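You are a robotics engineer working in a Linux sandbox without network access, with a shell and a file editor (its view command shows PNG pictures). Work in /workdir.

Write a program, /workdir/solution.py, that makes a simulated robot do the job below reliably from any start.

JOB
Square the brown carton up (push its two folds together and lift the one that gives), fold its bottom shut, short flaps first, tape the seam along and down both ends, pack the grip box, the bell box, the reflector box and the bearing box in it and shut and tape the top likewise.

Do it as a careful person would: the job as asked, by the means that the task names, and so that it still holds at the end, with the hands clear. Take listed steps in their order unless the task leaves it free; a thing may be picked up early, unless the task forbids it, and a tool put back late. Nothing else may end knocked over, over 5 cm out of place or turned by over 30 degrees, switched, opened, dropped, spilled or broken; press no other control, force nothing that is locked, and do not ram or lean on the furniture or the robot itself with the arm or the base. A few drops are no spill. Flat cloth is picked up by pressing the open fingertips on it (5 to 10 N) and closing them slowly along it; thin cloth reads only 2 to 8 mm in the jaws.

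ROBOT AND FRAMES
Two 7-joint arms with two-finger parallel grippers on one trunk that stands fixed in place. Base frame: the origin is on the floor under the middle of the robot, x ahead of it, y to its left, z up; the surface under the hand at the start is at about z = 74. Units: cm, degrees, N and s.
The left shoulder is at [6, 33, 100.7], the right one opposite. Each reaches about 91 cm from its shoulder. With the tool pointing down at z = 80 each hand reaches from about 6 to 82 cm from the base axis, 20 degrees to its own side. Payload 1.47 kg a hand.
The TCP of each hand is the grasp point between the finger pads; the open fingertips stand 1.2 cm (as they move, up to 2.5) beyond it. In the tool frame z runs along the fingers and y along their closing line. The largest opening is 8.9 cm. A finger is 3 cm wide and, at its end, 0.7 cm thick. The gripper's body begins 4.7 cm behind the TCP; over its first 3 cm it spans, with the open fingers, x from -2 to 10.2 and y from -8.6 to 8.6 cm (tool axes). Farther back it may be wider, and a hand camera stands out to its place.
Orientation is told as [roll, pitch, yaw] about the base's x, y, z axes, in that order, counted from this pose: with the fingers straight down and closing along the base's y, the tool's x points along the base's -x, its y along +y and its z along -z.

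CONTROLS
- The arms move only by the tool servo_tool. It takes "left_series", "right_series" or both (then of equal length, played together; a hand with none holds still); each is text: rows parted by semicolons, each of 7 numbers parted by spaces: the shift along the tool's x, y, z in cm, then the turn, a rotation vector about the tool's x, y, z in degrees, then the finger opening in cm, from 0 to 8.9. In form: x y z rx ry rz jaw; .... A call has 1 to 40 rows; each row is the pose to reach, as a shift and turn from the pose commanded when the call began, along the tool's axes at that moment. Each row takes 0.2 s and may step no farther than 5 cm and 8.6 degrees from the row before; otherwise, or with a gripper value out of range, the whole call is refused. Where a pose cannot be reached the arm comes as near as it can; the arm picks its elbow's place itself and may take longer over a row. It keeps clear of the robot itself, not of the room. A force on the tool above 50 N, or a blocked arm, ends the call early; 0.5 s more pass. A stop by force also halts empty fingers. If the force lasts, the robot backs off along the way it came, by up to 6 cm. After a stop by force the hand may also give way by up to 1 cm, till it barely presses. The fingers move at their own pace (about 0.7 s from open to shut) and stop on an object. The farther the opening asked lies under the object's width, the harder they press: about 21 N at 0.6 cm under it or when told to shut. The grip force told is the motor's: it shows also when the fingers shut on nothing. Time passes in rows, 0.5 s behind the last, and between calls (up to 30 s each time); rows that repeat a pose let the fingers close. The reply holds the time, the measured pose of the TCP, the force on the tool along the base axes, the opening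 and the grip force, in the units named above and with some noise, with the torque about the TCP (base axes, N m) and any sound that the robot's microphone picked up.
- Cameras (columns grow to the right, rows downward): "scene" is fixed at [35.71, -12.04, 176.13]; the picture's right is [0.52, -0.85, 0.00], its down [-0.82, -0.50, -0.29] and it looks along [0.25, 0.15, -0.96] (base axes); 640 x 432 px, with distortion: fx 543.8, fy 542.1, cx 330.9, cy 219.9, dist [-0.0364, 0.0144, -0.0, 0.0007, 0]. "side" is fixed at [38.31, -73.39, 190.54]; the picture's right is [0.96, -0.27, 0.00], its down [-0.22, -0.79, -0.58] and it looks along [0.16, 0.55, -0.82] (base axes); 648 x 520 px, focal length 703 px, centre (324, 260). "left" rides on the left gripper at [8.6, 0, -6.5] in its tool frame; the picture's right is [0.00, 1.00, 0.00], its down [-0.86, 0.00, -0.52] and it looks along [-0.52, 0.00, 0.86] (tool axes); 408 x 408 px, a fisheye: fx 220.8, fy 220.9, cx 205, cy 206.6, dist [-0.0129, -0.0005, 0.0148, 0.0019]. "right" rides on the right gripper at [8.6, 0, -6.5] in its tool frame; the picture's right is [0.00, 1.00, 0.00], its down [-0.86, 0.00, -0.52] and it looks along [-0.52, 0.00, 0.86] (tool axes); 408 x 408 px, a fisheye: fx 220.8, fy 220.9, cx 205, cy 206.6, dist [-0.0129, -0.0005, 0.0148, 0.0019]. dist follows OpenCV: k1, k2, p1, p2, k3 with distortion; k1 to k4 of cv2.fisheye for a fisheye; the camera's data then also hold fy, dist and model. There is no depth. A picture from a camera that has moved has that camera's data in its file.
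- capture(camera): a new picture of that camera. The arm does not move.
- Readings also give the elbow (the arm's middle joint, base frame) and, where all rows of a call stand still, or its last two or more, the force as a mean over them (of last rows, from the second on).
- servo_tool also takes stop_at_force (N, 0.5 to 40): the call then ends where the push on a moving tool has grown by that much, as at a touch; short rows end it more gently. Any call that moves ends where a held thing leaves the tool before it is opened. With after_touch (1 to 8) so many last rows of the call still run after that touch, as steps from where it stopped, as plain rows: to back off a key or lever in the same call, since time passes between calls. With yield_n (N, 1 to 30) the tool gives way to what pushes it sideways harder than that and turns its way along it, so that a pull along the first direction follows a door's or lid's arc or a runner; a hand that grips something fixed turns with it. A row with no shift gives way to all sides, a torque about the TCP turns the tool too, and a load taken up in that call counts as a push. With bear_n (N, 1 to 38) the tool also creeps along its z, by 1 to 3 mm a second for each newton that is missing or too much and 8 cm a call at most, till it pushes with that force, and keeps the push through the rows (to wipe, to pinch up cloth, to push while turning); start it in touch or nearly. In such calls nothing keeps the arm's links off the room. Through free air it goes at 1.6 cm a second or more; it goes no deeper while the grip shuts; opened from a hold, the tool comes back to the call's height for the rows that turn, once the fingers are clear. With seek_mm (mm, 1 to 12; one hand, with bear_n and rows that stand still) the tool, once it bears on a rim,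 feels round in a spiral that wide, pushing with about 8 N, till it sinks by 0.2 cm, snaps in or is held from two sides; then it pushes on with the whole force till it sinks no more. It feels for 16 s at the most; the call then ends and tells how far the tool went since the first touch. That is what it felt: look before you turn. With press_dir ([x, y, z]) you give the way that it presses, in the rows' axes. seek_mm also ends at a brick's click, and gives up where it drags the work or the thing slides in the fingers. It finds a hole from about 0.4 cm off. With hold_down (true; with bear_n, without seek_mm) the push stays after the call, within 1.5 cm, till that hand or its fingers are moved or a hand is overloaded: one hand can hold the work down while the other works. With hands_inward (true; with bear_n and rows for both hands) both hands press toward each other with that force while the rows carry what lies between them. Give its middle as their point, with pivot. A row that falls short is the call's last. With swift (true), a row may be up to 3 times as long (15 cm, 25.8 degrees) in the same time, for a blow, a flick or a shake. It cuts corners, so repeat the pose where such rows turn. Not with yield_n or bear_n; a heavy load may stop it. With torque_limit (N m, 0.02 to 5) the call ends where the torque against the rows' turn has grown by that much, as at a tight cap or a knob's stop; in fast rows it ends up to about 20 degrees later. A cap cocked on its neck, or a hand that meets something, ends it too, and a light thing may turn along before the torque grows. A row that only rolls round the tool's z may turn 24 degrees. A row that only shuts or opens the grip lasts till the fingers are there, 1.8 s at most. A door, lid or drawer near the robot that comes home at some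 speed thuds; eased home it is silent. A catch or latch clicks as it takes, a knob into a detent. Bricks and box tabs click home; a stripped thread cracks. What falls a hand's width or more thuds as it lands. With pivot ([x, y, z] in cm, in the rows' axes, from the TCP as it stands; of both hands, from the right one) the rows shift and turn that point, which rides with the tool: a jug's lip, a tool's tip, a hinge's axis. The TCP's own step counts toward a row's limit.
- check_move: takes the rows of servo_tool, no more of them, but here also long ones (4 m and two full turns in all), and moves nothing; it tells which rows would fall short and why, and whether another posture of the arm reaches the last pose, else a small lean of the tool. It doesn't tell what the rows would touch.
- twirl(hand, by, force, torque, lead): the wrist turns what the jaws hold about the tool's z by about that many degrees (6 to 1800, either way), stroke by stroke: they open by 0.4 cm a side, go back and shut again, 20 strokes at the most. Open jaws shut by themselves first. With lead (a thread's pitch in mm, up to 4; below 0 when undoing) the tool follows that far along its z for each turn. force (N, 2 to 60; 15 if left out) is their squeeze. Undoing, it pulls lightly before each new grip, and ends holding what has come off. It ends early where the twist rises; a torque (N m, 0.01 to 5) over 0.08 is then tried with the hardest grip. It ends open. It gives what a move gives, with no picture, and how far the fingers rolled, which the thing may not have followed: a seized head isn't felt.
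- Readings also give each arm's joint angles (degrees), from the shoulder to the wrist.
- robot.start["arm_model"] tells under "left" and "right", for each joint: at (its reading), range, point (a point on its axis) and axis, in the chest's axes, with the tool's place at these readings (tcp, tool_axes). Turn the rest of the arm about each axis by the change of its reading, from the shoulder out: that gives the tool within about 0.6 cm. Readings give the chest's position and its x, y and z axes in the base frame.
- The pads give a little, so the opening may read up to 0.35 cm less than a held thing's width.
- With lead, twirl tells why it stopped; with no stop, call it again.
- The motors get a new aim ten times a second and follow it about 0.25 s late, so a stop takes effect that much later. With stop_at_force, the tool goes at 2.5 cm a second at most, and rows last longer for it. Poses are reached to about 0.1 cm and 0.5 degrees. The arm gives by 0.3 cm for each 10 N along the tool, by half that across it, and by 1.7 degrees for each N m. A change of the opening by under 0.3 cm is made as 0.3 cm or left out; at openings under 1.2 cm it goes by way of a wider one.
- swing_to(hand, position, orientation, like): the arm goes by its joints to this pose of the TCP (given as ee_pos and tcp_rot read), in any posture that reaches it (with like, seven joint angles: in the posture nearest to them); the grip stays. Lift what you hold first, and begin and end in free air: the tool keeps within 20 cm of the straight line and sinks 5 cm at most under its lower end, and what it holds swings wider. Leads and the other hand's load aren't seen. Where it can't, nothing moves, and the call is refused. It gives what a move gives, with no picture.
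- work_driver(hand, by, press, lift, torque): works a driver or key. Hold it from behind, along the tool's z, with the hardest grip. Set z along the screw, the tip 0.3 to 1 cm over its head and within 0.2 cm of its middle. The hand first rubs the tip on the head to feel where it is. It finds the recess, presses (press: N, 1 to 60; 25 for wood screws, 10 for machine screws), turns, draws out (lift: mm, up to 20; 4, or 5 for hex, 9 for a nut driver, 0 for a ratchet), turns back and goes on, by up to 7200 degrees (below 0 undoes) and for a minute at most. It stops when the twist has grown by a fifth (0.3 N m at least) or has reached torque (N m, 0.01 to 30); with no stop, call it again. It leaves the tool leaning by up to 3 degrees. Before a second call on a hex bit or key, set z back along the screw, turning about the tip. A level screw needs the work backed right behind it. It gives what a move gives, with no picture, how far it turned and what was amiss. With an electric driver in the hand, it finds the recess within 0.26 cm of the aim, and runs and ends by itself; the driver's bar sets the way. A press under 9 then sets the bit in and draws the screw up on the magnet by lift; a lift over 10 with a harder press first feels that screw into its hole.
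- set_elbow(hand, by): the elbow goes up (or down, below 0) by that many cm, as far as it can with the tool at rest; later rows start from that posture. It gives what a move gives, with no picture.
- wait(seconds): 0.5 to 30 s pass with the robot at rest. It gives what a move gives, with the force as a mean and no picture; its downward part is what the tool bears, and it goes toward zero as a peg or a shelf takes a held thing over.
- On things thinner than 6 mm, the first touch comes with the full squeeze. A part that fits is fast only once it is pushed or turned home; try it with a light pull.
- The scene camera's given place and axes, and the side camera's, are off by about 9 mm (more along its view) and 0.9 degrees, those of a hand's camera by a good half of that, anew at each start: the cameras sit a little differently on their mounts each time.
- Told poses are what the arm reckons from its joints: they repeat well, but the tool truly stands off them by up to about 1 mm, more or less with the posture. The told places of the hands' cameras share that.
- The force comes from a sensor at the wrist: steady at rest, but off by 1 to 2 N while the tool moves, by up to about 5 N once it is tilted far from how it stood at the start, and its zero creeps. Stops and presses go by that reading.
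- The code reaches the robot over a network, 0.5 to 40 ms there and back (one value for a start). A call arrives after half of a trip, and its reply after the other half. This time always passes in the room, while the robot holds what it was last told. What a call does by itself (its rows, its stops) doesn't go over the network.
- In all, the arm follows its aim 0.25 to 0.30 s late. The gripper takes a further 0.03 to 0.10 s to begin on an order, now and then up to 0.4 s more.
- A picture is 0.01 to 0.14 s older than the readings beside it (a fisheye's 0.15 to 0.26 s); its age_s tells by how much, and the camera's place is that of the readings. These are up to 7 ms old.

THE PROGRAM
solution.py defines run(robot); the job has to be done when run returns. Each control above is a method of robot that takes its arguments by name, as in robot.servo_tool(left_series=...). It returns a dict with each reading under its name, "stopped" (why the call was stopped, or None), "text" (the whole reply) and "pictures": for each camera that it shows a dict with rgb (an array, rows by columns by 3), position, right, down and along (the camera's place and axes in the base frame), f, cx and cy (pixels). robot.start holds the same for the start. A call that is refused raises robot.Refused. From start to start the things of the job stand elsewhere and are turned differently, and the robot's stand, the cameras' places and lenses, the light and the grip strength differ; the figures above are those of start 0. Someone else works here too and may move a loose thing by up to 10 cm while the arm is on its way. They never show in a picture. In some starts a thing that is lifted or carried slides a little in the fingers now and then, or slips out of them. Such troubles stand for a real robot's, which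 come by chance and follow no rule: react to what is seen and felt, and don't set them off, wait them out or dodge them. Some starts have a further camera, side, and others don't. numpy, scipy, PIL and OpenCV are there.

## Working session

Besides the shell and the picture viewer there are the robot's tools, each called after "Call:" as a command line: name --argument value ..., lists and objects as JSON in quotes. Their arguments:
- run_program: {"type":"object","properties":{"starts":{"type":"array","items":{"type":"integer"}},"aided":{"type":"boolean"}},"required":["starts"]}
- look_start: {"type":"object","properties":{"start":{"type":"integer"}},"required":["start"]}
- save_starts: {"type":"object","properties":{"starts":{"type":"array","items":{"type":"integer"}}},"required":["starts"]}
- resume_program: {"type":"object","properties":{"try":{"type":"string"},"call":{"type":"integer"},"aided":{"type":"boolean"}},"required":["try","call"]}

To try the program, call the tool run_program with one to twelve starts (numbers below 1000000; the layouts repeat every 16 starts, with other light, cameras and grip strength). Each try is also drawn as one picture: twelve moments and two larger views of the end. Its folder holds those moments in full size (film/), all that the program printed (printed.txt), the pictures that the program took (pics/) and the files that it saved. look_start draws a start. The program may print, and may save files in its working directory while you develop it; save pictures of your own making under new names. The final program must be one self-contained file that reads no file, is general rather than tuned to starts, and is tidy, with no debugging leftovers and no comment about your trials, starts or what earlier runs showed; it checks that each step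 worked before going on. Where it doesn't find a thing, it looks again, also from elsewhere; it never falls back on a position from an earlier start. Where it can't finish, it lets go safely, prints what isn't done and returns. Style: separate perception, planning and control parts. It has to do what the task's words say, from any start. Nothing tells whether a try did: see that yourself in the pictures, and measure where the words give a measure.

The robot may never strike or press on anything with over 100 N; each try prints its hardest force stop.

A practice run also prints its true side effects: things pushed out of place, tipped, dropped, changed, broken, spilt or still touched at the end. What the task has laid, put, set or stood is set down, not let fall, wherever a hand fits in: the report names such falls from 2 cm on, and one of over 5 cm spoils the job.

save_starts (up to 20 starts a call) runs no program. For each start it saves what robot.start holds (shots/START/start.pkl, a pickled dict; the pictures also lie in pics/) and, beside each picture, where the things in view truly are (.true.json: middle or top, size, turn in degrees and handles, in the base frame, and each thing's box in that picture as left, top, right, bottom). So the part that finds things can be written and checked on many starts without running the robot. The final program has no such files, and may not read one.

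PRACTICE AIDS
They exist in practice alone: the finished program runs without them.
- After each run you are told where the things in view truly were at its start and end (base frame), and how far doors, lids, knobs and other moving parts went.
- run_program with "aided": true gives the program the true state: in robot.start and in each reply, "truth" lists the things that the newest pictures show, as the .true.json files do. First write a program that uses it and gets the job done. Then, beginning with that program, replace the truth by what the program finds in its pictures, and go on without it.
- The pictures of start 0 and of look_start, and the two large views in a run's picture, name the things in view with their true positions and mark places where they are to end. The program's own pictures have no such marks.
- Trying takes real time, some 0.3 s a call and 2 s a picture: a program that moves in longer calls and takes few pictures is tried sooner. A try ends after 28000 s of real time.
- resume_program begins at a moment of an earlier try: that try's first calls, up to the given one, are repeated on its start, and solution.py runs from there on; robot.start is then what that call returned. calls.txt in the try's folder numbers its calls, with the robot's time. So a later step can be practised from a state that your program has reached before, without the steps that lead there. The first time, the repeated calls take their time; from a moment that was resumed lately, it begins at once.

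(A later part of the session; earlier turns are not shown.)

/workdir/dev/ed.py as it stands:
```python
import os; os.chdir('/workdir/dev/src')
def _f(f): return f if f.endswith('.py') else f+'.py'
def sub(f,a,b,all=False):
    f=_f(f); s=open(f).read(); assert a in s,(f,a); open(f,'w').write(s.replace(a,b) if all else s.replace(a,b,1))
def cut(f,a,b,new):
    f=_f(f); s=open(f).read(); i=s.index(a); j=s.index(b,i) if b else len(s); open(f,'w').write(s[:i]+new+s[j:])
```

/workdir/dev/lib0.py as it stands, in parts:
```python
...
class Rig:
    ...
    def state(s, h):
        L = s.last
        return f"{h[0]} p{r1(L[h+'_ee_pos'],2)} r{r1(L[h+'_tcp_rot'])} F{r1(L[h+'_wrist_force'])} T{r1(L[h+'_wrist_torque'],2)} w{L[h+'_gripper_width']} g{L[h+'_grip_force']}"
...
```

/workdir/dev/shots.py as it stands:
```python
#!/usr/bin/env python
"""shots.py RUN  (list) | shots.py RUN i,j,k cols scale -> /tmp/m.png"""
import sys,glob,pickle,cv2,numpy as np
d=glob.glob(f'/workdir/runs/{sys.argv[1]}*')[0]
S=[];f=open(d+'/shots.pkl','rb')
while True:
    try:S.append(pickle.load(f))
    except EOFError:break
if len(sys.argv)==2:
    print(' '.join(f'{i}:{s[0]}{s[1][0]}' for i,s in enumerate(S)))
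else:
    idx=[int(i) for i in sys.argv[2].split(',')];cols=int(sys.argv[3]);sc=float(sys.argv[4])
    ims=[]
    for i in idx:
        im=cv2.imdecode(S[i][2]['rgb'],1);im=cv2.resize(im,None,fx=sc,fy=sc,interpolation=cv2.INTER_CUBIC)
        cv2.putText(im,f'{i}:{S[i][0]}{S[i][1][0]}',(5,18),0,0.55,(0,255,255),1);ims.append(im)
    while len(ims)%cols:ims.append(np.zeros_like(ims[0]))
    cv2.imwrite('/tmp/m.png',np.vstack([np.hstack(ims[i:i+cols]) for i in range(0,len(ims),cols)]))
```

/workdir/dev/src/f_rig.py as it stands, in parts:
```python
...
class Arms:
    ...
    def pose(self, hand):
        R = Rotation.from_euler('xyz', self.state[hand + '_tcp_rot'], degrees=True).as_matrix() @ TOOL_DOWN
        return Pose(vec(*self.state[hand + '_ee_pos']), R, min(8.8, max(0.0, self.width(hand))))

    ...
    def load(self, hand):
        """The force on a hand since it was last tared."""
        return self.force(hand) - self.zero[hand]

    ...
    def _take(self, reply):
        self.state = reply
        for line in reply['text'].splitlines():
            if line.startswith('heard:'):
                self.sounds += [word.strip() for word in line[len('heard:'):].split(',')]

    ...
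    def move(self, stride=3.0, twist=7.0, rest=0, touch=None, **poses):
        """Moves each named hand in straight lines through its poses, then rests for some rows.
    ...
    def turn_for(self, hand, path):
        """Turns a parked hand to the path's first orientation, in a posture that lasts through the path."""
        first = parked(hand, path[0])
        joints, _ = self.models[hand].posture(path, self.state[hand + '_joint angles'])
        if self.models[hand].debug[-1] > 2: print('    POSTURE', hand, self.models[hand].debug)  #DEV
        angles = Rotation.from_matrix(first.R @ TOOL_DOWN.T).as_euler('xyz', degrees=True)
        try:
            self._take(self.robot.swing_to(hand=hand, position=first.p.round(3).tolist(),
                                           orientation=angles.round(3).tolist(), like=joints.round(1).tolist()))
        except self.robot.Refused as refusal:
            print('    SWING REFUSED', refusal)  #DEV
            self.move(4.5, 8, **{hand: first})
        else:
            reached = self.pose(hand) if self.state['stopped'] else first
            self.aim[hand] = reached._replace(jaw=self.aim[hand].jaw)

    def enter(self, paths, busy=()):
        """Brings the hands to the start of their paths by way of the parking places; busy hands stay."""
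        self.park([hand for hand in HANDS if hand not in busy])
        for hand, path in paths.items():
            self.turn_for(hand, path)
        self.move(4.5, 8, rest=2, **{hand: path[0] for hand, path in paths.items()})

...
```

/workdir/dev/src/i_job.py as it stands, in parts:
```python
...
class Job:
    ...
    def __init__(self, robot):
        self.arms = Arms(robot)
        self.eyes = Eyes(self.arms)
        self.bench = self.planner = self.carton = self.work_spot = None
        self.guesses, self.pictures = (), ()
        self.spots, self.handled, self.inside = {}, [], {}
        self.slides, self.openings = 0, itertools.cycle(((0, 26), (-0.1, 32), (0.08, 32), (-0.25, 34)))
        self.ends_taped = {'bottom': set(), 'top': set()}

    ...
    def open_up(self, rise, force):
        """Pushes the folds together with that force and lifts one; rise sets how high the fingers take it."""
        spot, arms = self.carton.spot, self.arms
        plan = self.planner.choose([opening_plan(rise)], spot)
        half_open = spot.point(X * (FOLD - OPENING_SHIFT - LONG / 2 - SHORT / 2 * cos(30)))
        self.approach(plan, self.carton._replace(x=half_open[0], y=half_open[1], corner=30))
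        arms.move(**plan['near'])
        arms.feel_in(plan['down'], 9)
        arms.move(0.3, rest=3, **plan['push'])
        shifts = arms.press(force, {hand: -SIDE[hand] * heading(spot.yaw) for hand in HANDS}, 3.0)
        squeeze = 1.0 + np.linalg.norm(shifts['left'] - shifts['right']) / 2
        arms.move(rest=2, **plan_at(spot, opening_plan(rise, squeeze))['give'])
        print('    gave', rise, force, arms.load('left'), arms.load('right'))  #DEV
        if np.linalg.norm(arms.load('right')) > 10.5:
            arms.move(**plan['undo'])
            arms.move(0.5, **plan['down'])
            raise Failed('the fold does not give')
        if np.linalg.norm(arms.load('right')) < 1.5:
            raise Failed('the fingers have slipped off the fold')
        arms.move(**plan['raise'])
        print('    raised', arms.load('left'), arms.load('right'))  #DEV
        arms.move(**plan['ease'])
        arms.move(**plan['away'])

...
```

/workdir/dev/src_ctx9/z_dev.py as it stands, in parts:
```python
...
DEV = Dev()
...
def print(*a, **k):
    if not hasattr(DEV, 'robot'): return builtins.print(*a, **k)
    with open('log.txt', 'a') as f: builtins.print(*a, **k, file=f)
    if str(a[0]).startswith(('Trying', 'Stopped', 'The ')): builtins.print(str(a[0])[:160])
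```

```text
truly, at the start (base frame, cm): brown carton middle [57.2, -9.7, 74.2], turned -92.0 degrees; grip box middle [66.8, 22.5, 75.9], turned -98.0 degrees; brown carton inside top [53.0, -9.5, 81.3], turned -92.0 degrees; bell box middle [54.0, 24.3, 76.4], turned -98.0 degrees; reflector box middle [52.7, 15.1, 75.7], turned -98.0 degrees; bearing box middle [65.1, 13.4, 75.9], turned -98.0 degrees; brown carton left bottom flap middle [49.4, -6.3, 74.8], turned to 0.0 degrees (shut 90.0, open 0.0); brown carton front bottom flap middle [48.9, -9.3, 74.2], turned to 0.0 degrees (shut 90.0, open 0.0); brown carton back bottom flap middle [48.3, -23.3, 75.1], turned to 0.0 degrees (shut 90.0, open 0.0); brown carton left wall middle [57.4, -6.7, 74.8], turned to 2.0 degrees (shut 90.0, open 0.0); brown carton right bottom flap middle [48.5, -26.3, 74.4], turned to -0.0 degrees (shut 90.0, open 0.0); brown carton back wall middle [56.6, -23.7, 75.1], turned to 178.0 degrees (shut 90.0, open 0.0); brown carton right wall middle [56.5, -26.7, 74.4], turned to 2.0 degrees (shut 90.0, open 0.0); brown carton left top flap middle [65.3, -7.0, 74.8], turned to 0.0 degrees (shut 90.0, open 0.0); brown carton front top flap middle [65.6, -10.0, 74.2], turned to 0.0 degrees (shut 90.0, open 0.0); brown carton back top flap middle [65.0, -24.0, 75.1], turned to 0.0 degrees (shut 90.0, open 0.0)
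truly, at the end (base frame, cm): brown carton middle [55.5, -17.1, 74.2], turned -92.0 degrees; grip box middle [66.8, 22.5, 75.9], turned -98.0 degrees; brown carton inside top [51.3, -17.0, 81.3], turned -92.0 degrees; bell box middle [54.0, 24.3, 76.4], turned -98.0 degrees; reflector box middle [52.7, 15.1, 75.7], turned -98.0 degrees; bearing box middle [65.1, 13.4, 75.9], turned -98.0 degrees; brown carton back bottom flap middle [47.1, -16.3, 88.5], turned to 0.0 degrees (shut 90.0, open 0.0); brown carton back wall middle [55.5, -16.6, 88.5], turned to 87.9 degrees (shut 90.0, open 0.0); brown carton back top flap middle [63.9, -16.9, 88.5], turned to 0.0 degrees (shut 90.0, open 0.0); brown carton right bottom flap middle [47.1, -26.7, 81.4], turned to 0.0 degrees (shut 90.0, open 0.0); brown carton right wall middle [55.1, -27.1, 81.4], turned to 92.1 degrees (shut 90.0, open 0.0); brown carton right top flap middle [63.1, -27.4, 81.4], turned to -0.0 degrees (shut 90.0, open 0.0); brown carton left bottom flap middle [47.9, -6.4, 81.4], turned to 0.0 degrees (shut 90.0, open 0.0); brown carton left wall middle [55.9, -6.7, 81.4], turned to 92.1 degrees (shut 90.0, open 0.0); brown carton front bottom flap middle [47.1, -16.8, 74.2], turned to 0.1 degrees (shut 90.0, open 0.0); brown carton left top flap middle [63.9, -7.0, 81.4], turned to 0.0 degrees (shut 90.0, open 0.0)
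truly, parts that move: brown carton left bottom flap turns from 90 (shut) to 0 (open) degrees: 0 at the start, 0 to 0 on the way, 0 at the end; brown carton front bottom flap turns from 90 (shut) to 0 (open) degrees: 0 at the start, 0 to 0.1 on the way, 0.1 at the end; brown carton back bottom flap turns from 90 (shut) to 0 (open) degrees: 0 at the start, 0 to 0 on the way, 0 at the end; brown carton left wall turns from 90 (shut) to 0 (open) degrees: 2 at the start, 2 to 135 on the way, 92.1 at the end; brown carton right bottom flap turns from 90 (shut) to 0 (open) degrees: -0 at the start, -0 to -0 on the way, 0 at the end; brown carton back wall turns from 90 (shut) to 0 (open) degrees: 178 at the start, 45 to 178 on the way, 87.9 at the end; brown carton right wall turns from 90 (shut) to 0 (open) degrees: 2 at the start, 2 to 135 on the way, 92.1 at the end; brown carton left top flap turns from 90 (shut) to 0 (open) degrees: 0 at the start, 0 to 0 on the way, 0 at the end
Trying to square the carton up: the fold does not give.
The carton is packed and taped.

start 36: the program ran to its end; ended at 281 s after 122 calls; force stops 0; side effects: none; picture: runs/047_start36/film.png
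truly, at the start (base frame, cm): grip box middle [76.4, 18.4, 75.9], turned -83.0 degrees; brown carton inside top [61.8, -18.0, 81.3], turned -87.0 degrees; bell box middle [63.4, 16.9, 76.4], turned -83.0 degrees; reflector box middle [64.5, 7.7, 75.7], turned -83.0 degrees; bearing box middle [76.9, 9.1, 75.9], turned -83.0 degrees; brown carton back bottom flap middle [58.4, -32.2, 75.1], turned to 0.0 degrees (shut 90.0, open 0.0); brown carton front bottom flap middle [57.7, -18.2, 74.2], turned to 0.0 degrees (shut 90.0, open 0.0); brown carton right bottom flap middle [58.9, -35.2, 74.4], turned to -0.0 degrees (shut 90.0, open 0.0); brown carton left bottom flap middle [57.9, -15.2, 74.8], turned to 0.0 degrees (shut 90.0, open 0.0); brown carton back wall middle [66.7, -31.8, 75.1], turned to 178.0 degrees (shut 90.0, open 0.0); brown carton right wall middle [66.9, -34.8, 74.4], turned to 2.0 degrees (shut 90.0, open 0.0); brown carton left wall middle [65.9, -14.8, 74.8], turned to 2.0 degrees (shut 90.0, open 0.0); black spares tray middle [71.4, 13.3, 74.7], turned -83.0 degrees; brown carton back top flap middle [75.1, -31.3, 75.1], turned to 0.0 degrees (shut 90.0, open 0.0); brown carton right top flap middle [74.9, -34.4, 74.4], turned to -0.0 degrees (shut 90.0, open 0.0); brown carton front top flap middle [74.4, -17.4, 74.2], turned to 0.0 degrees (shut 90.0, open 0.0)
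truly, at the end (base frame, cm): brown carton middle [57.8, -24.5, 74.2], turned -91.0 degrees; grip box middle [76.4, 18.4, 75.9], turned -83.0 degrees; brown carton inside top [53.6, -24.5, 81.3], turned -91.0 degrees; bell box middle [63.4, 16.9, 76.4], turned -83.0 degrees; reflector box middle [64.5, 7.7, 75.7], turned -83.0 degrees; bearing box middle [76.9, 9.1, 75.9], turned -83.0 degrees; brown carton back bottom flap middle [49.5, -23.9, 88.5], turned to 0.0 degrees (shut 90.0, open 0.0); brown carton back wall middle [57.9, -24.0, 88.5], turned to 87.9 degrees (shut 90.0, open 0.0); brown carton back top flap middle [66.2, -24.1, 88.5], turned to 0.0 degrees (shut 90.0, open 0.0); brown carton right bottom flap middle [49.7, -34.3, 81.4], turned to 0.0 degrees (shut 90.0, open 0.0); brown carton right wall middle [57.7, -34.4, 81.4], turned to 92.1 degrees (shut 90.0, open 0.0); brown carton left bottom flap middle [50.0, -14.0, 81.4], turned to 0.0 degrees (shut 90.0, open 0.0); brown carton left wall middle [58.0, -14.1, 81.4], turned to 92.1 degrees (shut 90.0, open 0.0); brown carton right top flap middle [65.7, -34.5, 81.4], turned to -0.0 degrees (shut 90.0, open 0.0); brown carton front bottom flap middle [49.5, -24.4, 74.2], turned to 0.1 degrees (shut 90.0, open 0.0); brown carton left top flap middle [66.0, -14.1, 81.4], turned to 0.0 degrees (shut 90.0, open 0.0)
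truly, parts that move: brown carton back bottom flap turns from 90 (shut) to 0 (open) degrees: 0 at the start, 0 to 0 on the way, 0 at the end; brown carton front bottom flap turns from 90 (shut) to 0 (open) degrees: 0 at the start, 0 to 0.1 on the way, 0.1 at the end; brown carton right bottom flap turns from 90 (shut) to 0 (open) degrees: -0 at the start, -0 to -0 on the way, 0 at the end; brown carton left bottom flap turns from 90 (shut) to 0 (open) degrees: 0 at the start, 0 to 0 on the way, 0 at the end; brown carton back wall turns from 90 (shut) to 0 (open) degrees: 178 at the start, 45 to 178 on the way, 87.9 at the end; brown carton right wall turns from 90 (shut) to 0 (open) degrees: 2 at the start, 2 to 135 on the way, 92.1 at the end; brown carton left wall turns from 90 (shut) to 0 (open) degrees: 2 at the start, 2 to 135 on the way, 92.1 at the end; brown carton back top flap turns from 90 (shut) to 0 (open) degrees: 0 at the start, 0 to 0 on the way, 0 at the end
Trying to square the carton up: the fold does not give.
The carton is packed and taped.

start 38: the program ran to its end; ended at 270 s after 121 calls; force stops 0; side effects: none; picture: runs/047_start38/film.png
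truly, at the start (base frame, cm): brown carton middle [60.8, -19.3, 74.2], turned -86.0 degrees; grip box middle [55.5, 15.9, 75.9], turned -4.0 degrees; brown carton inside top [56.6, -19.6, 81.3], turned -86.0 degrees; bell box middle [54.6, 2.9, 76.4], turned -4.0 degrees; reflector box middle [63.9, 2.3, 75.7], turned -4.0 degrees; bearing box middle [64.7, 14.8, 75.9], turned -4.0 degrees; black spares tray middle [59.6, 10.1, 74.7], turned -4.0 degrees; brown carton back bottom flap middle [53.4, -33.8, 75.1], turned to 0.0 degrees (shut 90.0, open 0.0); brown carton front bottom flap middle [52.5, -19.8, 74.2], turned to 0.0 degrees (shut 90.0, open 0.0); brown carton left bottom flap middle [52.7, -16.8, 74.8], turned to 0.0 degrees (shut 90.0, open 0.0); brown carton right bottom flap middle [54.0, -36.8, 74.4], turned to -0.0 degrees (shut 90.0, open 0.0); brown carton back wall middle [61.7, -33.3, 75.1], turned to 178.0 degrees (shut 90.0, open 0.0); brown carton left wall middle [60.7, -16.3, 74.8], turned to 2.0 degrees (shut 90.0, open 0.0); brown carton right wall middle [61.9, -36.3, 74.4], turned to 2.0 degrees (shut 90.0, open 0.0); brown carton back top flap middle [70.1, -32.7, 75.1], turned to 0.0 degrees (shut 90.0, open 0.0); brown carton left top flap middle [68.6, -15.8, 74.8], turned to 0.0 degrees (shut 90.0, open 0.0)
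truly, at the end (base frame, cm): brown carton middle [54.4, -29.6, 74.2], turned -84.0 degrees; grip box middle [55.5, 15.9, 75.9], turned -4.0 degrees; brown carton inside top [50.2, -30.0, 81.3], turned -84.0 degrees; bell box middle [54.6, 2.9, 76.4], turned -4.0 degrees; reflector box middle [63.9, 2.3, 75.7], turned -4.0 degrees; bearing box middle [64.7, 14.8, 75.9], turned -4.0 degrees; brown carton back bottom flap middle [46.0, -29.9, 88.5], turned to 0.0 degrees (shut 90.0, open 0.0); brown carton back wall middle [54.4, -29.0, 88.5], turned to 87.9 degrees (shut 90.0, open 0.0); brown carton back top flap middle [62.7, -28.2, 88.5], turned to 0.0 degrees (shut 90.0, open 0.0); brown carton left bottom flap middle [45.4, -20.0, 81.4], turned to 0.0 degrees (shut 90.0, open 0.0); brown carton left wall middle [53.3, -19.2, 81.4], turned to 92.1 degrees (shut 90.0, open 0.0); brown carton right bottom flap middle [47.5, -40.3, 81.4], turned to 0.0 degrees (shut 90.0, open 0.0); brown carton right wall middle [55.4, -39.4, 81.4], turned to 92.1 degrees (shut 90.0, open 0.0); brown carton left top flap middle [61.3, -18.3, 81.4], turned to 0.0 degrees (shut 90.0, open 0.0); brown carton right top flap middle [63.4, -38.6, 81.4], turned to -0.0 degrees (shut 90.0, open 0.0); brown carton front bottom flap middle [46.1, -30.4, 74.2], turned to 0.2 degrees (shut 90.0, open 0.0)
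truly, parts that move: brown carton back bottom flap turns from 90 (shut) to 0 (open) degrees: 0 at the start, 0 to 0 on the way, 0 at the end; brown carton front bottom flap turns from 90 (shut) to 0 (open) degrees: 0 at the start, 0 to 0.2 on the way, 0.2 at the end; brown carton left bottom flap turns from 90 (shut) to 0 (open) degrees: 0 at the start, 0 to 0 on the way, 0 at the end; brown carton right bottom flap turns from 90 (shut) to 0 (open) degrees: -0 at the start, -0 to -0 on the way, 0 at the end; brown carton back wall turns from 90 (shut) to 0 (open) degrees: 178 at the start, 45 to 178 on the way, 87.9 at the end; brown carton left wall turns from 90 (shut) to 0 (open) degrees: 2 at the start, 2 to 135 on the way, 92.1 at the end; brown carton right wall turns from 90 (shut) to 0 (open) degrees: 2 at the start, 2 to 135 on the way, 92.1 at the end; brown carton back top flap turns from 90 (shut) to 0 (open) degrees: 0 at the start, 0 to 0 on the way, 0 at the end
Trying to square the carton up: the fold does not give.
The carton is packed and taped.

start 40: the program ran to its end; ended at 197 s after 95 calls; force stops 0; side effects: none; picture: runs/047_start40/film.png
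truly, at the start (base frame, cm): grip box middle [67.0, 30.6, 75.9], turned -94.0 degrees; brown carton inside top [63.7, -4.3, 81.3], turned -117.0 degrees; bell box middle [54.1, 31.5, 76.4], turned -94.0 degrees; reflector box middle [53.5, 22.2, 75.7], turned -94.0 degrees; bearing box middle [65.9, 21.4, 75.9], turned -94.0 degrees; brown carton back bottom flap middle [53.5, -14.8, 75.1], turned to 0.0 degrees (shut 90.0, open 0.0); brown carton right bottom flap middle [52.5, -17.7, 74.4], turned to -0.0 degrees (shut 90.0, open 0.0); brown carton back wall middle [61.0, -18.7, 75.1], turned to 178.0 degrees (shut 90.0, open 0.0); brown carton right wall middle [59.6, -21.4, 74.4], turned to 2.0 degrees (shut 90.0, open 0.0); brown carton front bottom flap middle [60.0, -2.4, 74.2], turned to 0.0 degrees (shut 90.0, open 0.0); brown carton left bottom flap middle [61.7, 0.1, 74.8], turned to 0.0 degrees (shut 90.0, open 0.0); brown carton back top flap middle [68.4, -22.6, 75.1], turned to 0.0 degrees (shut 90.0, open 0.0); brown carton left wall middle [68.8, -3.6, 74.8], turned to 2.0 degrees (shut 90.0, open 0.0); brown carton right top flap middle [66.7, -25.1, 74.4], turned to -0.0 degrees (shut 90.0, open 0.0); black spares tray middle [61.3, 26.5, 74.7], turned -94.0 degrees; brown carton front top flap middle [74.9, -10.1, 74.2], turned to 0.0 degrees (shut 90.0, open 0.0)
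truly, at the end (base frame, cm): brown carton middle [58.8, -12.3, 74.2], turned -99.0 degrees; grip box middle [67.0, 30.6, 75.9], turned -94.0 degrees; brown carton inside top [54.7, -11.7, 81.3], turned -99.0 degrees; bell box middle [54.1, 31.5, 76.4], turned -94.0 degrees; reflector box middle [53.5, 22.2, 75.7], turned -94.0 degrees; bearing box middle [65.9, 21.4, 75.9], turned -94.0 degrees; brown carton back bottom flap middle [50.6, -10.5, 88.5], turned to 0.0 degrees (shut 90.0, open 0.0); brown carton back wall middle [58.9, -11.8, 88.5], turned to 87.9 degrees (shut 90.0, open 0.0); brown carton right bottom flap middle [49.4, -20.9, 81.4], turned to 0.0 degrees (shut 90.0, open 0.0); brown carton right wall middle [57.3, -22.1, 81.4], turned to 92.1 degrees (shut 90.0, open 0.0); brown carton back top flap middle [67.2, -13.1, 88.5], turned to 0.0 degrees (shut 90.0, open 0.0); brown carton right top flap middle [65.2, -23.3, 81.4], turned to -0.0 degrees (shut 90.0, open 0.0); brown carton left bottom flap middle [52.5, -0.8, 81.4], turned to 0.0 degrees (shut 90.0, open 0.0); brown carton left wall middle [60.4, -2.0, 81.4], turned to 92.1 degrees (shut 90.0, open 0.0); black spares tray middle [61.3, 26.5, 74.7], turned -94.0 degrees; brown carton front bottom flap middle [50.5, -11.0, 74.2], turned to 0.1 degrees (shut 90.0, open 0.0)
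truly, parts that move: brown carton back bottom flap turns from 90 (shut) to 0 (open) degrees: 0 at the start, 0 to 0 on the way, 0 at the end; brown carton right bottom flap turns from 90 (shut) to 0 (open) degrees: -0 at the start, -0 to -0 on the way, 0 at the end; brown carton back wall turns from 90 (shut) to 0 (open) degrees: 178 at the start, 45 to 178 on the way, 87.9 at the end; brown carton right wall turns from 90 (shut) to 0 (open) degrees: 2 at the start, 2 to 135 on the way, 92.1 at the end; brown carton front bottom flap turns from 90 (shut) to 0 (open) degrees: 0 at the start, 0 to 0.1 on the way, 0.1 at the end; brown carton left bottom flap turns from 90 (shut) to 0 (open) degrees: 0 at the start, 0 to 0 on the way, 0 at the end; brown carton back top flap turns from 90 (shut) to 0 (open) degrees: 0 at the start, 0 to 0 on the way, 0 at the end; brown carton left wall turns from 90 (shut) to 0 (open) degrees: 2 at the start, 2 to 135 on the way, 92.1 at the end
The carton is packed and taped.

start 41: the program ran to its end; ended at 200 s after 93 calls; force stops 0; side effects: none; picture: runs/047_start41/film.png
truly, at the start (base frame, cm): brown carton middle [60.1, -15.5, 74.2], turned -82.0 degrees; grip box middle [62.9, 14.9, 75.9], turned -95.0 degrees; brown carton inside top [55.9, -16.1, 81.3], turned -82.0 degrees; bell box middle [49.9, 16.0, 76.4], turned -95.0 degrees; reflector box middle [49.1, 6.8, 75.7], turned -95.0 degrees; bearing box middle [61.6, 5.7, 75.9], turned -95.0 degrees; brown carton left bottom flap middle [51.8, -13.7, 74.8], turned to 0.0 degrees (shut 90.0, open 0.0); brown carton front bottom flap middle [51.8, -16.7, 74.2], turned to 0.0 degrees (shut 90.0, open 0.0); black spares tray middle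 [57.0, 10.9, 74.7], turned -95.0 degrees; brown carton back bottom flap middle [53.8, -30.6, 75.1], turned to 0.0 degrees (shut 90.0, open 0.0); brown carton left wall middle [59.7, -12.6, 74.8], turned to 2.0 degrees (shut 90.0, open 0.0); brown carton right bottom flap middle [54.6, -33.5, 74.4], turned to -0.0 degrees (shut 90.0, open 0.0); brown carton back wall middle [62.1, -29.4, 75.1], turned to 178.0 degrees (shut 90.0, open 0.0); brown carton right wall middle [62.5, -32.4, 74.4], turned to 2.0 degrees (shut 90.0, open 0.0); brown carton left top flap middle [67.6, -11.4, 74.8], turned to 0.0 degrees (shut 90.0, open 0.0); brown carton front top flap middle [68.4, -14.4, 74.2], turned to 0.0 degrees (shut 90.0, open 0.0)
truly, at the end (base frame, cm): brown carton middle [51.4, -26.0, 74.2], turned -90.0 degrees; grip box middle [62.9, 14.9, 75.9], turned -95.0 degrees; brown carton inside top [47.2, -26.0, 81.3], turned -90.0 degrees; bell box middle [49.9, 16.0, 76.4], turned -95.0 degrees; reflector box middle [49.1, 6.8, 75.7], turned -95.0 degrees; bearing box middle [61.6, 5.7, 75.9], turned -95.0 degrees; brown carton back bottom flap middle [43.0, -25.4, 88.5], turned to 0.0 degrees (shut 90.0, open 0.0); brown carton back wall middle [51.4, -25.5, 88.5], turned to 87.9 degrees (shut 90.0, open 0.0); brown carton back top flap middle [59.8, -25.5, 88.5], turned to 0.0 degrees (shut 90.0, open 0.0); brown carton right bottom flap middle [43.3, -35.8, 81.4], turned to 0.0 degrees (shut 90.0, open 0.0); brown carton right wall middle [51.3, -35.9, 81.4], turned to 92.1 degrees (shut 90.0, open 0.0); brown carton left bottom flap middle [43.5, -15.5, 81.4], turned to 0.0 degrees (shut 90.0, open 0.0); brown carton left wall middle [51.5, -15.5, 81.4],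 turned to 92.1 degrees (shut 90.0, open 0.0); brown carton right top flap middle [59.3, -36.0, 81.4], turned to -0.0 degrees (shut 90.0, open 0.0); brown carton left top flap middle [59.5, -15.6, 81.4], turned to 0.0 degrees (shut 90.0, open 0.0); brown carton front bottom flap middle [43.0, -25.9, 74.2], turned to 0.1 degrees (shut 90.0, open 0.0)
truly, parts that move: brown carton left bottom flap turns from 90 (shut) to 0 (open) degrees: 0 at the start, 0 to 0 on the way, 0 at the end; brown carton front bottom flap turns from 90 (shut) to 0 (open) degrees: 0 at the start, 0 to 0.1 on the way, 0.1 at the end; brown carton back bottom flap turns from 90 (shut) to 0 (open) degrees: 0 at the start, 0 to 0 on the way, 0 at the end; brown carton left wall turns from 90 (shut) to 0 (open) degrees: 2 at the start, 2 to 135 on the way, 92.1 at the end; brown carton right bottom flap turns from 90 (shut) to 0 (open) degrees: -0 at the start, -0 to -0 on the way, 0 at the end; brown carton back wall turns from 90 (shut) to 0 (open) degrees: 178 at the start, 45 to 178 on the way, 87.9 at the end; brown carton right wall turns from 90 (shut) to 0 (open) degrees: 2 at the start, 2 to 135 on the way, 92.1 at the end; brown carton left top flap turns from 90 (shut) to 0 (open) degrees: 0 at the start, 0 to 0 on the way, 0 at the end
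The carton is packed and taped.

start 42: the program ran to its end; ended at 274 s after 119 calls; force stops 0; side effects: none; picture: runs/047_start42/film.png
truly, at the start (base frame, cm): brown carton middle [58.9, -14.4, 74.2], turned -64.0 degrees; grip box middle [58.7, 8.0, 75.9], turned 95.0 degrees; brown carton inside top [55.1, -16.3, 81.3], turned -64.0 degrees; bell box middle [71.7, 9.1, 76.4], turned 95.0 degrees; reflector box middle [70.9, 18.4, 75.7], turned 95.0 degrees; bearing box middle [58.4, 17.3, 75.9], turned 95.0 degrees; brown carton left bottom flap middle [50.4, -15.3, 74.8], turned to 0.0 degrees (shut 90.0, open 0.0); brown carton front bottom flap middle [51.4, -18.2, 74.2], turned to 0.0 degrees (shut 90.0, open 0.0); black spares tray middle [63.8, 13.0, 74.7], turned 95.0 degrees; brown carton back bottom flap middle [57.6, -30.7, 75.1], turned to 0.0 degrees (shut 90.0, open 0.0); brown carton left wall middle [57.5, -11.7, 74.8], turned to 2.0 degrees (shut 90.0, open 0.0); brown carton right bottom flap middle [59.2, -33.2, 74.4], turned to -0.0 degrees (shut 90.0, open 0.0); brown carton back wall middle [65.1, -27.0, 75.1], turned to 178.0 degrees (shut 90.0, open 0.0); brown carton right wall middle [66.4, -29.7, 74.4], turned to 2.0 degrees (shut 90.0, open 0.0); brown carton left top flap middle [64.7, -8.2, 74.8], turned to 0.0 degrees (shut 90.0, open 0.0); brown carton front top flap middle [66.4, -10.7, 74.2], turned to 0.0 degrees (shut 90.0, open 0.0)
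truly, at the end (base frame, cm): brown carton middle [52.0, -24.3, 74.2], turned -85.0 degrees; grip box middle [58.7, 8.0, 75.9], turned 95.0 degrees; brown carton inside top [47.8, -24.6, 81.3], turned -85.0 degrees; bell box middle [71.7, 9.1, 76.4], turned 95.0 degrees; reflector box middle [70.9, 18.4, 75.7], turned 95.0 degrees; bearing box middle [58.4, 17.3, 75.9], turned 95.0 degrees; brown carton back bottom flap middle [43.6, -24.5, 88.5], turned to 0.0 degrees (shut 90.0, open 0.0); brown carton back wall middle [51.9, -23.7, 88.5], turned to 87.9 degrees (shut 90.0, open 0.0); brown carton back top flap middle [60.3, -23.0, 88.5], turned to 0.0 degrees (shut 90.0, open 0.0); brown carton right bottom flap middle [44.9, -34.8, 81.4], turned to 0.0 degrees (shut 90.0, open 0.0); brown carton right wall middle [52.8, -34.2, 81.4], turned to 92.1 degrees (shut 90.0, open 0.0); brown carton left bottom flap middle [43.1, -14.5, 81.4], turned to 0.0 degrees (shut 90.0, open 0.0); brown carton left wall middle [51.1, -13.9, 81.4], turned to 92.1 degrees (shut 90.0, open 0.0); brown carton right top flap middle [60.8, -33.5, 81.4], turned to -0.0 degrees (shut 90.0, open 0.0); brown carton left top flap middle [59.1, -13.2, 81.4], turned to 0.0 degrees (shut 90.0, open 0.0); brown carton front bottom flap middle [43.6, -25.0, 74.2], turned to 0.1 degrees (shut 90.0, open 0.0)
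truly, parts that move: brown carton left bottom flap turns from 90 (shut) to 0 (open) degrees: 0 at the start, 0 to 0 on the way, 0 at the end; brown carton front bottom flap turns from 90 (shut) to 0 (open) degrees: 0 at the start, 0 to 0.1 on the way, 0.1 at the end; brown carton back bottom flap turns from 90 (shut) to 0 (open) degrees: 0 at the start, 0 to 0 on the way, 0 at the end; brown carton left wall turns from 90 (shut) to 0 (open) degrees: 2 at the start, 2 to 135 on the way, 92.1 at the end; brown carton right bottom flap turns from 90 (shut) to 0 (open) degrees: -0 at the start, -0 to -0 on the way, 0 at the end; brown carton back wall turns from 90 (shut) to 0 (open) degrees: 178 at the start, 45 to 178 on the way, 87.9 at the end; brown carton right wall turns from 90 (shut) to 0 (open) degrees: 2 at the start, 2 to 135 on the way, 92.1 at the end; brown carton left top flap turns from 90 (shut) to 0 (open) degrees: 0 at the start, 0 to 0 on the way, 0 at the end
Trying to square the carton up: the fold does not give.
The carton is packed and taped.
```

```bash
cd /workdir; for d in runs/047*; do echo "$d: $(grep -h 'gave\|slid ' $d/log.txt | sed 's/  */ /g' | cut -c1-75 | tr '\n' '|')"; done; grep -B3 -A3 "out of reach" runs/047_start39/log.txt | cut -c1-420 | head -14; grep -A12 "confirm" runs/047_start44/log.txt | grep press | head -12
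```

```text
runs/047_start27:  slid [ 1.5 -1.8 6. ] [ 1.9 -2.5 8.1] [-0.12 0.21 0. ] [-0.28 0.2 0.01]| gave 0 26 [ 1.3 11. -2.6] [ -1.4 -10.6 2.4]| gave -0.1 32 [ 0.7 3.9 -1.6] [-0.2 -4.2 0.7]|
runs/047_start31:  slid [ 2.8 -1.3 6.9] [ 2.8 -1.5 7.1] [-0.2 0.15 -0.02] [-0.27 0.17 0. ]| gave 0 26 [ 2.7 11.6 -1.4] [ -2.5 -10.6 2.3]| gave -0.1 32 [ 0.6 3.9 -1.5] [-0.3 -3.7 0.4]|
runs/047_start34:  slid [2. 0.4 6.5] [3.6 1. 7.9] [-0.28 -0.06 -0.01] [-0.36 -0.09 -0.01]| gave 0 26 [-1.3 11.6 -1.1] [ 0.7 -10. 2.5]|
runs/047_start35:  slid [ 1.1 -1.8 7. ] [ 1.8 -4.1 7.3] [-0.08 0.3 -0.01] [-0.2 0.27 -0.01]| gave 0 26 [ 0.5 11.3 -1.9] [ -0.4 -10.7 2.8]| gave -0.1 32 [ 0.1 4.3 -1.6] [-0.1 -4.1 1.1]|
runs/047_start36:  slid [ 2.1 -0.5 6.8] [ 3.4 -2.5 7.5] [-0.29 0.1 0. ] [-0.32 0.17 0. ]| gave 0 26 [ 1. 11. 0.7] [ -0.2 -10.3 2.3]| gave -0.1 32 [-0.8 5.9 -0.9] [ 0.1 -5.4 1. ]|
runs/047_start37:  slid [ 1.6 -0.2 7.9] [ 2.7 -2.1 8.3] [-0.36 0.08 -0.03] [-0.42 0.11 0.01]| gave 0 26 [ 0.5 4.7 -1.2] [-0.6 -4.2 0.7]|
runs/047_start38:  slid [ 2.7 -0.3 7.6] [3.3 0. 8.1] [-0.35 -0.01 0.02] [-0.25 0.07 0. ]| gave 0 26 [-1.4 13.3 2.4] [ 1.1 -10.3 2.4]| gave -0.1 32 [-0.8 4.2 -1. ] [ 0.6 -4.2 1. ]|
runs/047_start39:  slid [ 3.2 -0.5 8.4] [ 2.7 -2.3 6.4] [-0.24 0.06 0.03] [-0.24 0.11 -0.02]| slid [0.4 4.1 7.3] [-1. 2. 8.1] [-0.25 -0.17 -0.03] [-0.05 -0.17 0.02]| gave 0 26 [-0.1 12. 0.8] [ 1.2 -9.7 2.3]|
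runs/047_start40:  slid [ 3.4 -1.3 7.4] [ 1.1 -0.9 6.5] [-0.27 0.17 -0.01] [-0.21 0.03 0. ]| gave 0 26 [ 1.6 10.6 -1. ] [ -1.4 -10. 2.7]|
runs/047_start41:  slid [2.2 0.2 6.5] [ 3.8 -0.5 8. ] [-0.22 0.08 0.01] [-0.34 0.13 -0.04]| gave 0 26 [ 0.7 11.9 -0.3] [ 0.1 -9.8 2.7]|
runs/047_start42:  slid [ 2.1 -0.7 6.5] [3.8 0.3 7.5] [-0.35 0.09 0.02] [-0.34 -0. -0.01]| gave 0 26 [-0.7 12.2 0.4] [ 0.9 -10.4 1.8]| gave -0.1 32 [-0.1 4.5 -1.9] [ 0.4 -4.5 0.5]|
runs/047_start44:  slid [ 0.2 -1.2 7.1] [ 3.4 -2.3 7.8] [-0.11 0.21 -0.01] [-0.37 0.11 -0.03]| slid [ 0.2 -1.4 7.2] [ 2.5 -1.7 6.6] [-0.02 0.18 0.01] [-0.25 0.13 -0.01]| slid [ 0.5 -1. 7. ] [ 2.6 -2.4 7.1] [-0.05 0.2 -0.01] [-0.29 0.14 -0.04]| gave 0 26 [ 3.2 10.7 -1.5] [ -2.8 -10.2 2.4]| gave -0.1 32 [ 0.8 3.7 -1.5] [-1.3 -4. 0.6]|
opening spot [[66.6, -28.1, 55.5], [56.5, -26.1, 96.7]] [[132158.8, 132159.4, 132169.1, 0.0, 132158.8, 0.1, 0.5, 0.1, 0.0], [0.6, 1.0, 0.5, 4.1, 1.5, 5.8, 1.1, 1.2, 1.7]]
  costs [10349.9   186.7     7.7] chose 2 9.4
    SWING REFUSED it found no way there; nothing moved
    stop: left hand out of reach, approached as far as the arm can: row 8 (row 8: joint 1 at its end (1 is at the shoulder); short by 2.1 cm and 0.0 degrees) [[175.5, -64.7, -89.6, 73.7, 89.7, -73.6, -132.3], [0.1, -10.0, -7.9, 138.4, 37.8, 27.4, -63.2]] clock: 57.1
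left_ee_pos: [61.53, 1.5, 97.38]
left_tcp_rot: [0.0, 33.9, 154.8]
left_wrist_force: [1.3, 1.4, 1.3]
--
left_grip_force: 23.4
left_joint angles: [175.5, -64.7, -89.6, 73.7, 89.7, -73.6, -132.3]
left_elbow: [32.81, 29.79, 113.22]
left hand out of reach, approached as far as the arm can: row 8 (row 8: joint 1 at its end (1 is at the shoulder); short by 2.1 cm and 0.0 degrees)
right_ee_pos: [55.37, -36.66, 96.65]
right_tcp_rot: [-0.1, 33.9, -155.0]
    press 9 [5.1 2.1] [0. 0.]
    press 9 [ 4.  -0.1] [0.18 0.07]
    press 9 [2.1 0.2] [0.32 0.07]
    press 9 [1.6 0. ] [0.39 0.08]
    press 9 [1.7 0.4] [0.45 0.08]
    press 9 [-0.3  0.5] [0.51 0.09]
    press 9 [4.  0.7] [0. 0.]
    press 9 [3.5 0.2] [0.14 0.02]
    press 9 [2.3 0.2] [0.26 0.03]
    press 9 [2.1 0.1] [0.34 0.04]
    press 9 [0.5 0.2] [0.42 0.04]
    press 9 [4.5 2.3] [0. 0.]
```

```bash
cd /workdir; python - <<'E'
exec(open('/workdir/dev/ed.py').read())
sub('i_job',"itertools.cycle(((0, 26), (-0.1, 32), (0.08, 32), (-0.25, 34)))","itertools.cycle(((-0.1, 32), (-0.15, 34), (0.05, 34), (-0.35, 34)))")
sub('i_job',"arms.load('right')) > 10.5:","arms.load('right')) > 7.8:")
cut('f_rig',"        try:\n            self._take(self.robot.swing_to","    def enter(",'''        for _ in range(2):
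            try:
                self._take(self.robot.swing_to(hand=hand, position=first.p.round(3).tolist(),
                                               orientation=angles.round(3).tolist(), like=joints.round(1).tolist()))
            except self.robot.Refused as refusal:
                print('    SWING REFUSED', refusal)  #DEV
                self.move(4.5, 8, **{hand: first})
            else:
                reached = self.pose(hand) if self.state['stopped'] else first
                self.aim[hand] = reached._replace(jaw=self.aim[hand].jaw)
                return

''')
E
cd /workdir; awk '/=== 6/,/=== 7/' runs/044_start30/log.txt | sed 's/  */ /g' | cut -c1-170 | head -48
```

```text
=== 6 tape the bottom: call 162 clock 400.9 cpu 30
 find tape gun [ 51.1 -54.7 0.2] 0.96 157 TRUE [51.1, -54.7, 76.9] 0.0 tilt 0
 costs [1.9 0.7 0.5] chose 2 0.5
 costs [0. 0.1 8.2 0.3 0.4 0.5] chose 0 0.0
 costs [0. 0.1 0.2] chose 0 0.0
 costs [0. 0.1 0.2 2.4] chose 0 0.0
 confirm [0. 0. 0.2] 0.95 112
 slip [ 0.06 -0. 0.06 -0.13] TRUE handle [ 0.18 -0.08 2.83] centre [9.46 1.6 2.91] pitch -0.5
 confirm [0. 0. 0.1] 0.94 83
 slip [ 0.11 -0. 0.1 -0.04] TRUE handle [0.17 0.08 2.84] centre [9.54 1.75 2.94] pitch -0.6
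 press 15 [-3.1] [0.]
 press 15 [-0.2] [-0.25]
 roll [-11.6 85.5] 72 F [-1.2 0.1 0.3] n 1.2 shift [-0.3 0. ] w 2.2 0 L [-0.4 0.7 15. ] at [-10.79 0. 85.42]
 roll [-11.6 85.5] 72 F [-5. 0.1 0. ] n 5.0 shift [ 0.13 -0. ] w 2.2 0 L [-0.6 1. 15. ] at [-10.79 0.13 85.44]
 roll [-11.6 86.3] 72 F [-3.8 0.3 -0.7] n 3.8 shift [ 0.16 -0. ] w 2.2 0 L [-0.2 1. 14.9] at [-10.65 0.1 86.25]
 roll [-11.6 86.3] 72 F [-4.6 0.2 -0.3] n 4.6 shift [ 0.36 -0. ] w 2.2 0 L [-0.4 1.1 15. ] at [-10.62 0.14 86.32]
 roll [-11.6 87.2] 72 F [-4.6 0.7 -0.7] n 4.6 shift [ 0.44 -0. ] w 2.2 0 L [-0.4 1.2 14.8] at [-10.45 0.11 87.11]
 roll [-11.6 88. ] 72 F [-3.4 0.2 -0.2] n 3.4 shift [ 0.53 -0. ] w 2.2 0 L [ 0. 1.3 14.6] at [-10.29 0.08 87.94]
 roll [-11.6 88. ] 72 F [-4.8 0.3 -0.7] n 4.8 shift [ 0.79 -0. ] w 2.2 0 L [-1. 1.1 15.1] at [-10.2 0.12 88.06]
 roll [-11.6 88.8] 72 F [-4.3 0.5 -1.2] n 4.3 shift [ 0.84 -0. ] w 2.2 0 L [-1.3 1.2 15.1] at [-10.08 0.19 88.73]
 roll [-11.6 88.8] 72 F [-4.9 0.7 -0.8] n 4.9 shift [ 0.97 -0. ] w 2.2 0 L [-1.6 1.3 15.1] at [-10.05 0.22 88.77]
 roll [-11.6 89.7] 72 F [-4.5 0.5 -0.2] n 4.5 shift [ 1.01 -0. ] w 2.2 0 L [ 0.4 0.1 14.3] at [-9.96 0.1 89.67]
 roll [-11.6 90.5] 72 F [-3.5 0.3 0. ] n 3.5 shift [ 1.1 -0. ] w 2.2 0 L [ 0.5 0.2 14.2] at [-9.73 0.05 90.46]
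 roll [-11.6 90.5] 72 F [-4.9 0.3 0.2] n 4.9 shift [ 1.35 -0. ] w 2.2 0 L [ 0.1 0.5 14.2] at [-9.66 0.13 90.49]
 roll [-11.4 91.3] 72 F [-4.6 0.6 -0.4] n 4.0 shift [ 1.39 -0. ] w 2.2 0 L [-0.7 0.8 14.6] at [-9.43 0.1 91.19]
 roll [-11.4 91.3] 72 F [-5.1 0.6 0. ] n 4.7 shift [ 1.61 -0.1 ] w 2.2 0 L [-0.7 1. 14.6] at [-9.29 0.2 91.15]
 roll [-10.9 91.9] 72 F [-5.9 0.3 -0.3] n 3.5 shift [ 1.75 -0.17] w 2.2 0 L [-2. 1.4 15. ] at [-9.07 0.21 91.62]
 roll [-10.9 91.9] 72 F [-6.5 0.3 0.2] n 4.3 shift [ 1.88 -0.32] w 2.23 0 L [-1.7 1.4 14.9] at [-9. 0.18 91.56]
 roll [-10.9 91.9] 72 F [-6.4 0.1 0.2] n 4.3 shift [ 1.96 -0.42] w 2.23 0 L [-1.7 1.3 14.8] at [-8.97 0.18 91.56]
 stop: stopped in row 2 (left hand): the held thing left the tool; the commanded pose is now the measured one
 slip [ -0.15 0. 1.93 -29.58] TRUE handle [10.4 -0.17 2.66] centre [19.77 1.45 2.35] pitch 1.9
 stop: stopped in row 28 (right hand): the force on the tool passed its limit at 64 N (the readings are from after the stop); the commanded pose is now the measured one [
left_ee_pos: [54.13, 33.37, 113.45]
left_tcp_rot: [0.1, 47.9, 171.5]
left_wrist_force: [-0.3, 0.8, 0.0]
left_wrist_torque: [-0.06, -0.06, -0.07]
left_gripper_width: 6.01
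left_grip_force: 0.0
left_joint angles: [34.6, -35.5, -33.0, 138.3, -25.7, 25.8, 8.4]
left_elbow: [-3.39, 43.01, 127.1]
right_ee_pos: [56.15, -53.1, 76.95]
right_tcp_rot: [-11.9, -6.0, 177.5]
right_wrist_force: [-2.3, -1.4, 5.4]
right_wrist_torque: [-0.35, 0.21, -0.12]
right_gripper_width: 2.2
right_grip_force: 27.6
right_joint angles: [-2.8, 39.1, -26.5, 98.9, 29.4, 59.5, -40.5]
right_elbow: [28.0, -36.39, 120.51]
```

```bash
cd /workdir; F(){ sed 's/  */ /g; s/ shift / sh /; s/ L \[[^]]*\]//; s/roll //' | grep -v "^left_\|^right_\|^chest\|costs\|^ *\[" | cut -c1-125; }; awk '/=== 15/,0' runs/044_start34/log.txt | F | head -52 | tail -46
```

```text
=== 15 tape the top: call 535 clock 1160.3 cpu 56
 find tape gun [ 64.5 -53. 17.9] 0.97 149 TRUE [64.4, -53.1, 76.9] 17.0 tilt 0
 confirm [-0.1 -0.1 0.1] 0.93 109
 slip [-0.31 0. 0.42 3.39] TRUE handle [-0.1 0.04 3.18] centre [9.25 1.69 2.65] pitch 3.3
 confirm [-0.2 -0. 0.2] 0.98 60
 slip [-0.14 -0. 0.41 3.46] TRUE handle [-0.05 0.05 3.19] centre [9.32 1.73 2.65] pitch 3.3
 press 15 [-30.3] [0.]
 press 15 [-21.1] [-0.6]
 press 15 [-12.8] [-1.2]
 press 15 [-5.] [-1.8]
 press 15 [0.] [-2.2]
 stop: stopped in row 4 (left hand): the held thing left the tool; the commanded pose is now the measured one
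 slip [ 0.4 -0. 1.05 8.54] TRUE handle [0.87 0.03 3.69] centre [10.14 1.77 2.4 ] pitch 8.0
 laid [-1. 3.8 4.5]
Trying to tape the top: the roller does not meet the carton where it should.
 in <lambda>:1800 > tape:2066 > roll:1767 call 610
 carton
 TRUE [51.1, -4.4, 74.8] 176.0 bbf=90 btf=46 bw=92 fbf=90 ftf=45 lbf=90 ltf=88 lw=88 rbf=90 rtf=88 rw=88
 find tape gun [ 64.9 -52.4 18. ] 0.95 122 TRUE [64.7, -52.5, 76.9] 18.0 tilt 0
Trying to tape the top: it is out of reach.
 in <lambda>:1800 > tape:2042 > rank:1319 > cheapest:1313 call 623
 find tape gun [ 64.8 -52.4 17.9] 0.95 151 TRUE [64.7, -52.5, 76.9] 18.0 tilt 0
Trying to tape the top: it is out of reach.
 in <lambda>:1800 > tape:2042 > rank:1319 > cheapest:1313 call 630
 find tape gun [ 64.8 -52.4 17.9] 0.95 151 TRUE [64.7, -52.5, 76.9] 18.0 tilt 0
Trying to tape the top: it is out of reach.
 in <lambda>:1800 > tape:2042 > rank:1319 > cheapest:1313 call 637
Stopped: could not tape the top. Not done: tape the top.
```

```bash
cd /workdir; python dev/shots.py 044_start30 | tr ' ' '\n' | tail -22 | tr '\n' ' '; echo; python dev/shots.py 044_start34 | tr ' ' '\n' | tail -24 | tr '\n' ' '
```

```text
34:161l 35:162r 36:166r 37:171r 38:176r 39:178l 40:181r 41:210r 42:219l 43:220r 44:224r 45:228r 46:232r 47:236r 48:241r 49:245r 50:249r 51:253r 52:258r 53:262r 54:266r 55:270r 
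88:477l 89:483l 90:493l 91:494r 92:498l 93:503l 94:504r 95:516l 96:517r 97:522l 98:523r 99:534l 100:535r 101:539r 102:544r 103:549r 104:551l 105:554r 106:607r 107:618l 108:619r 109:623r 110:630r 111:637r 
```

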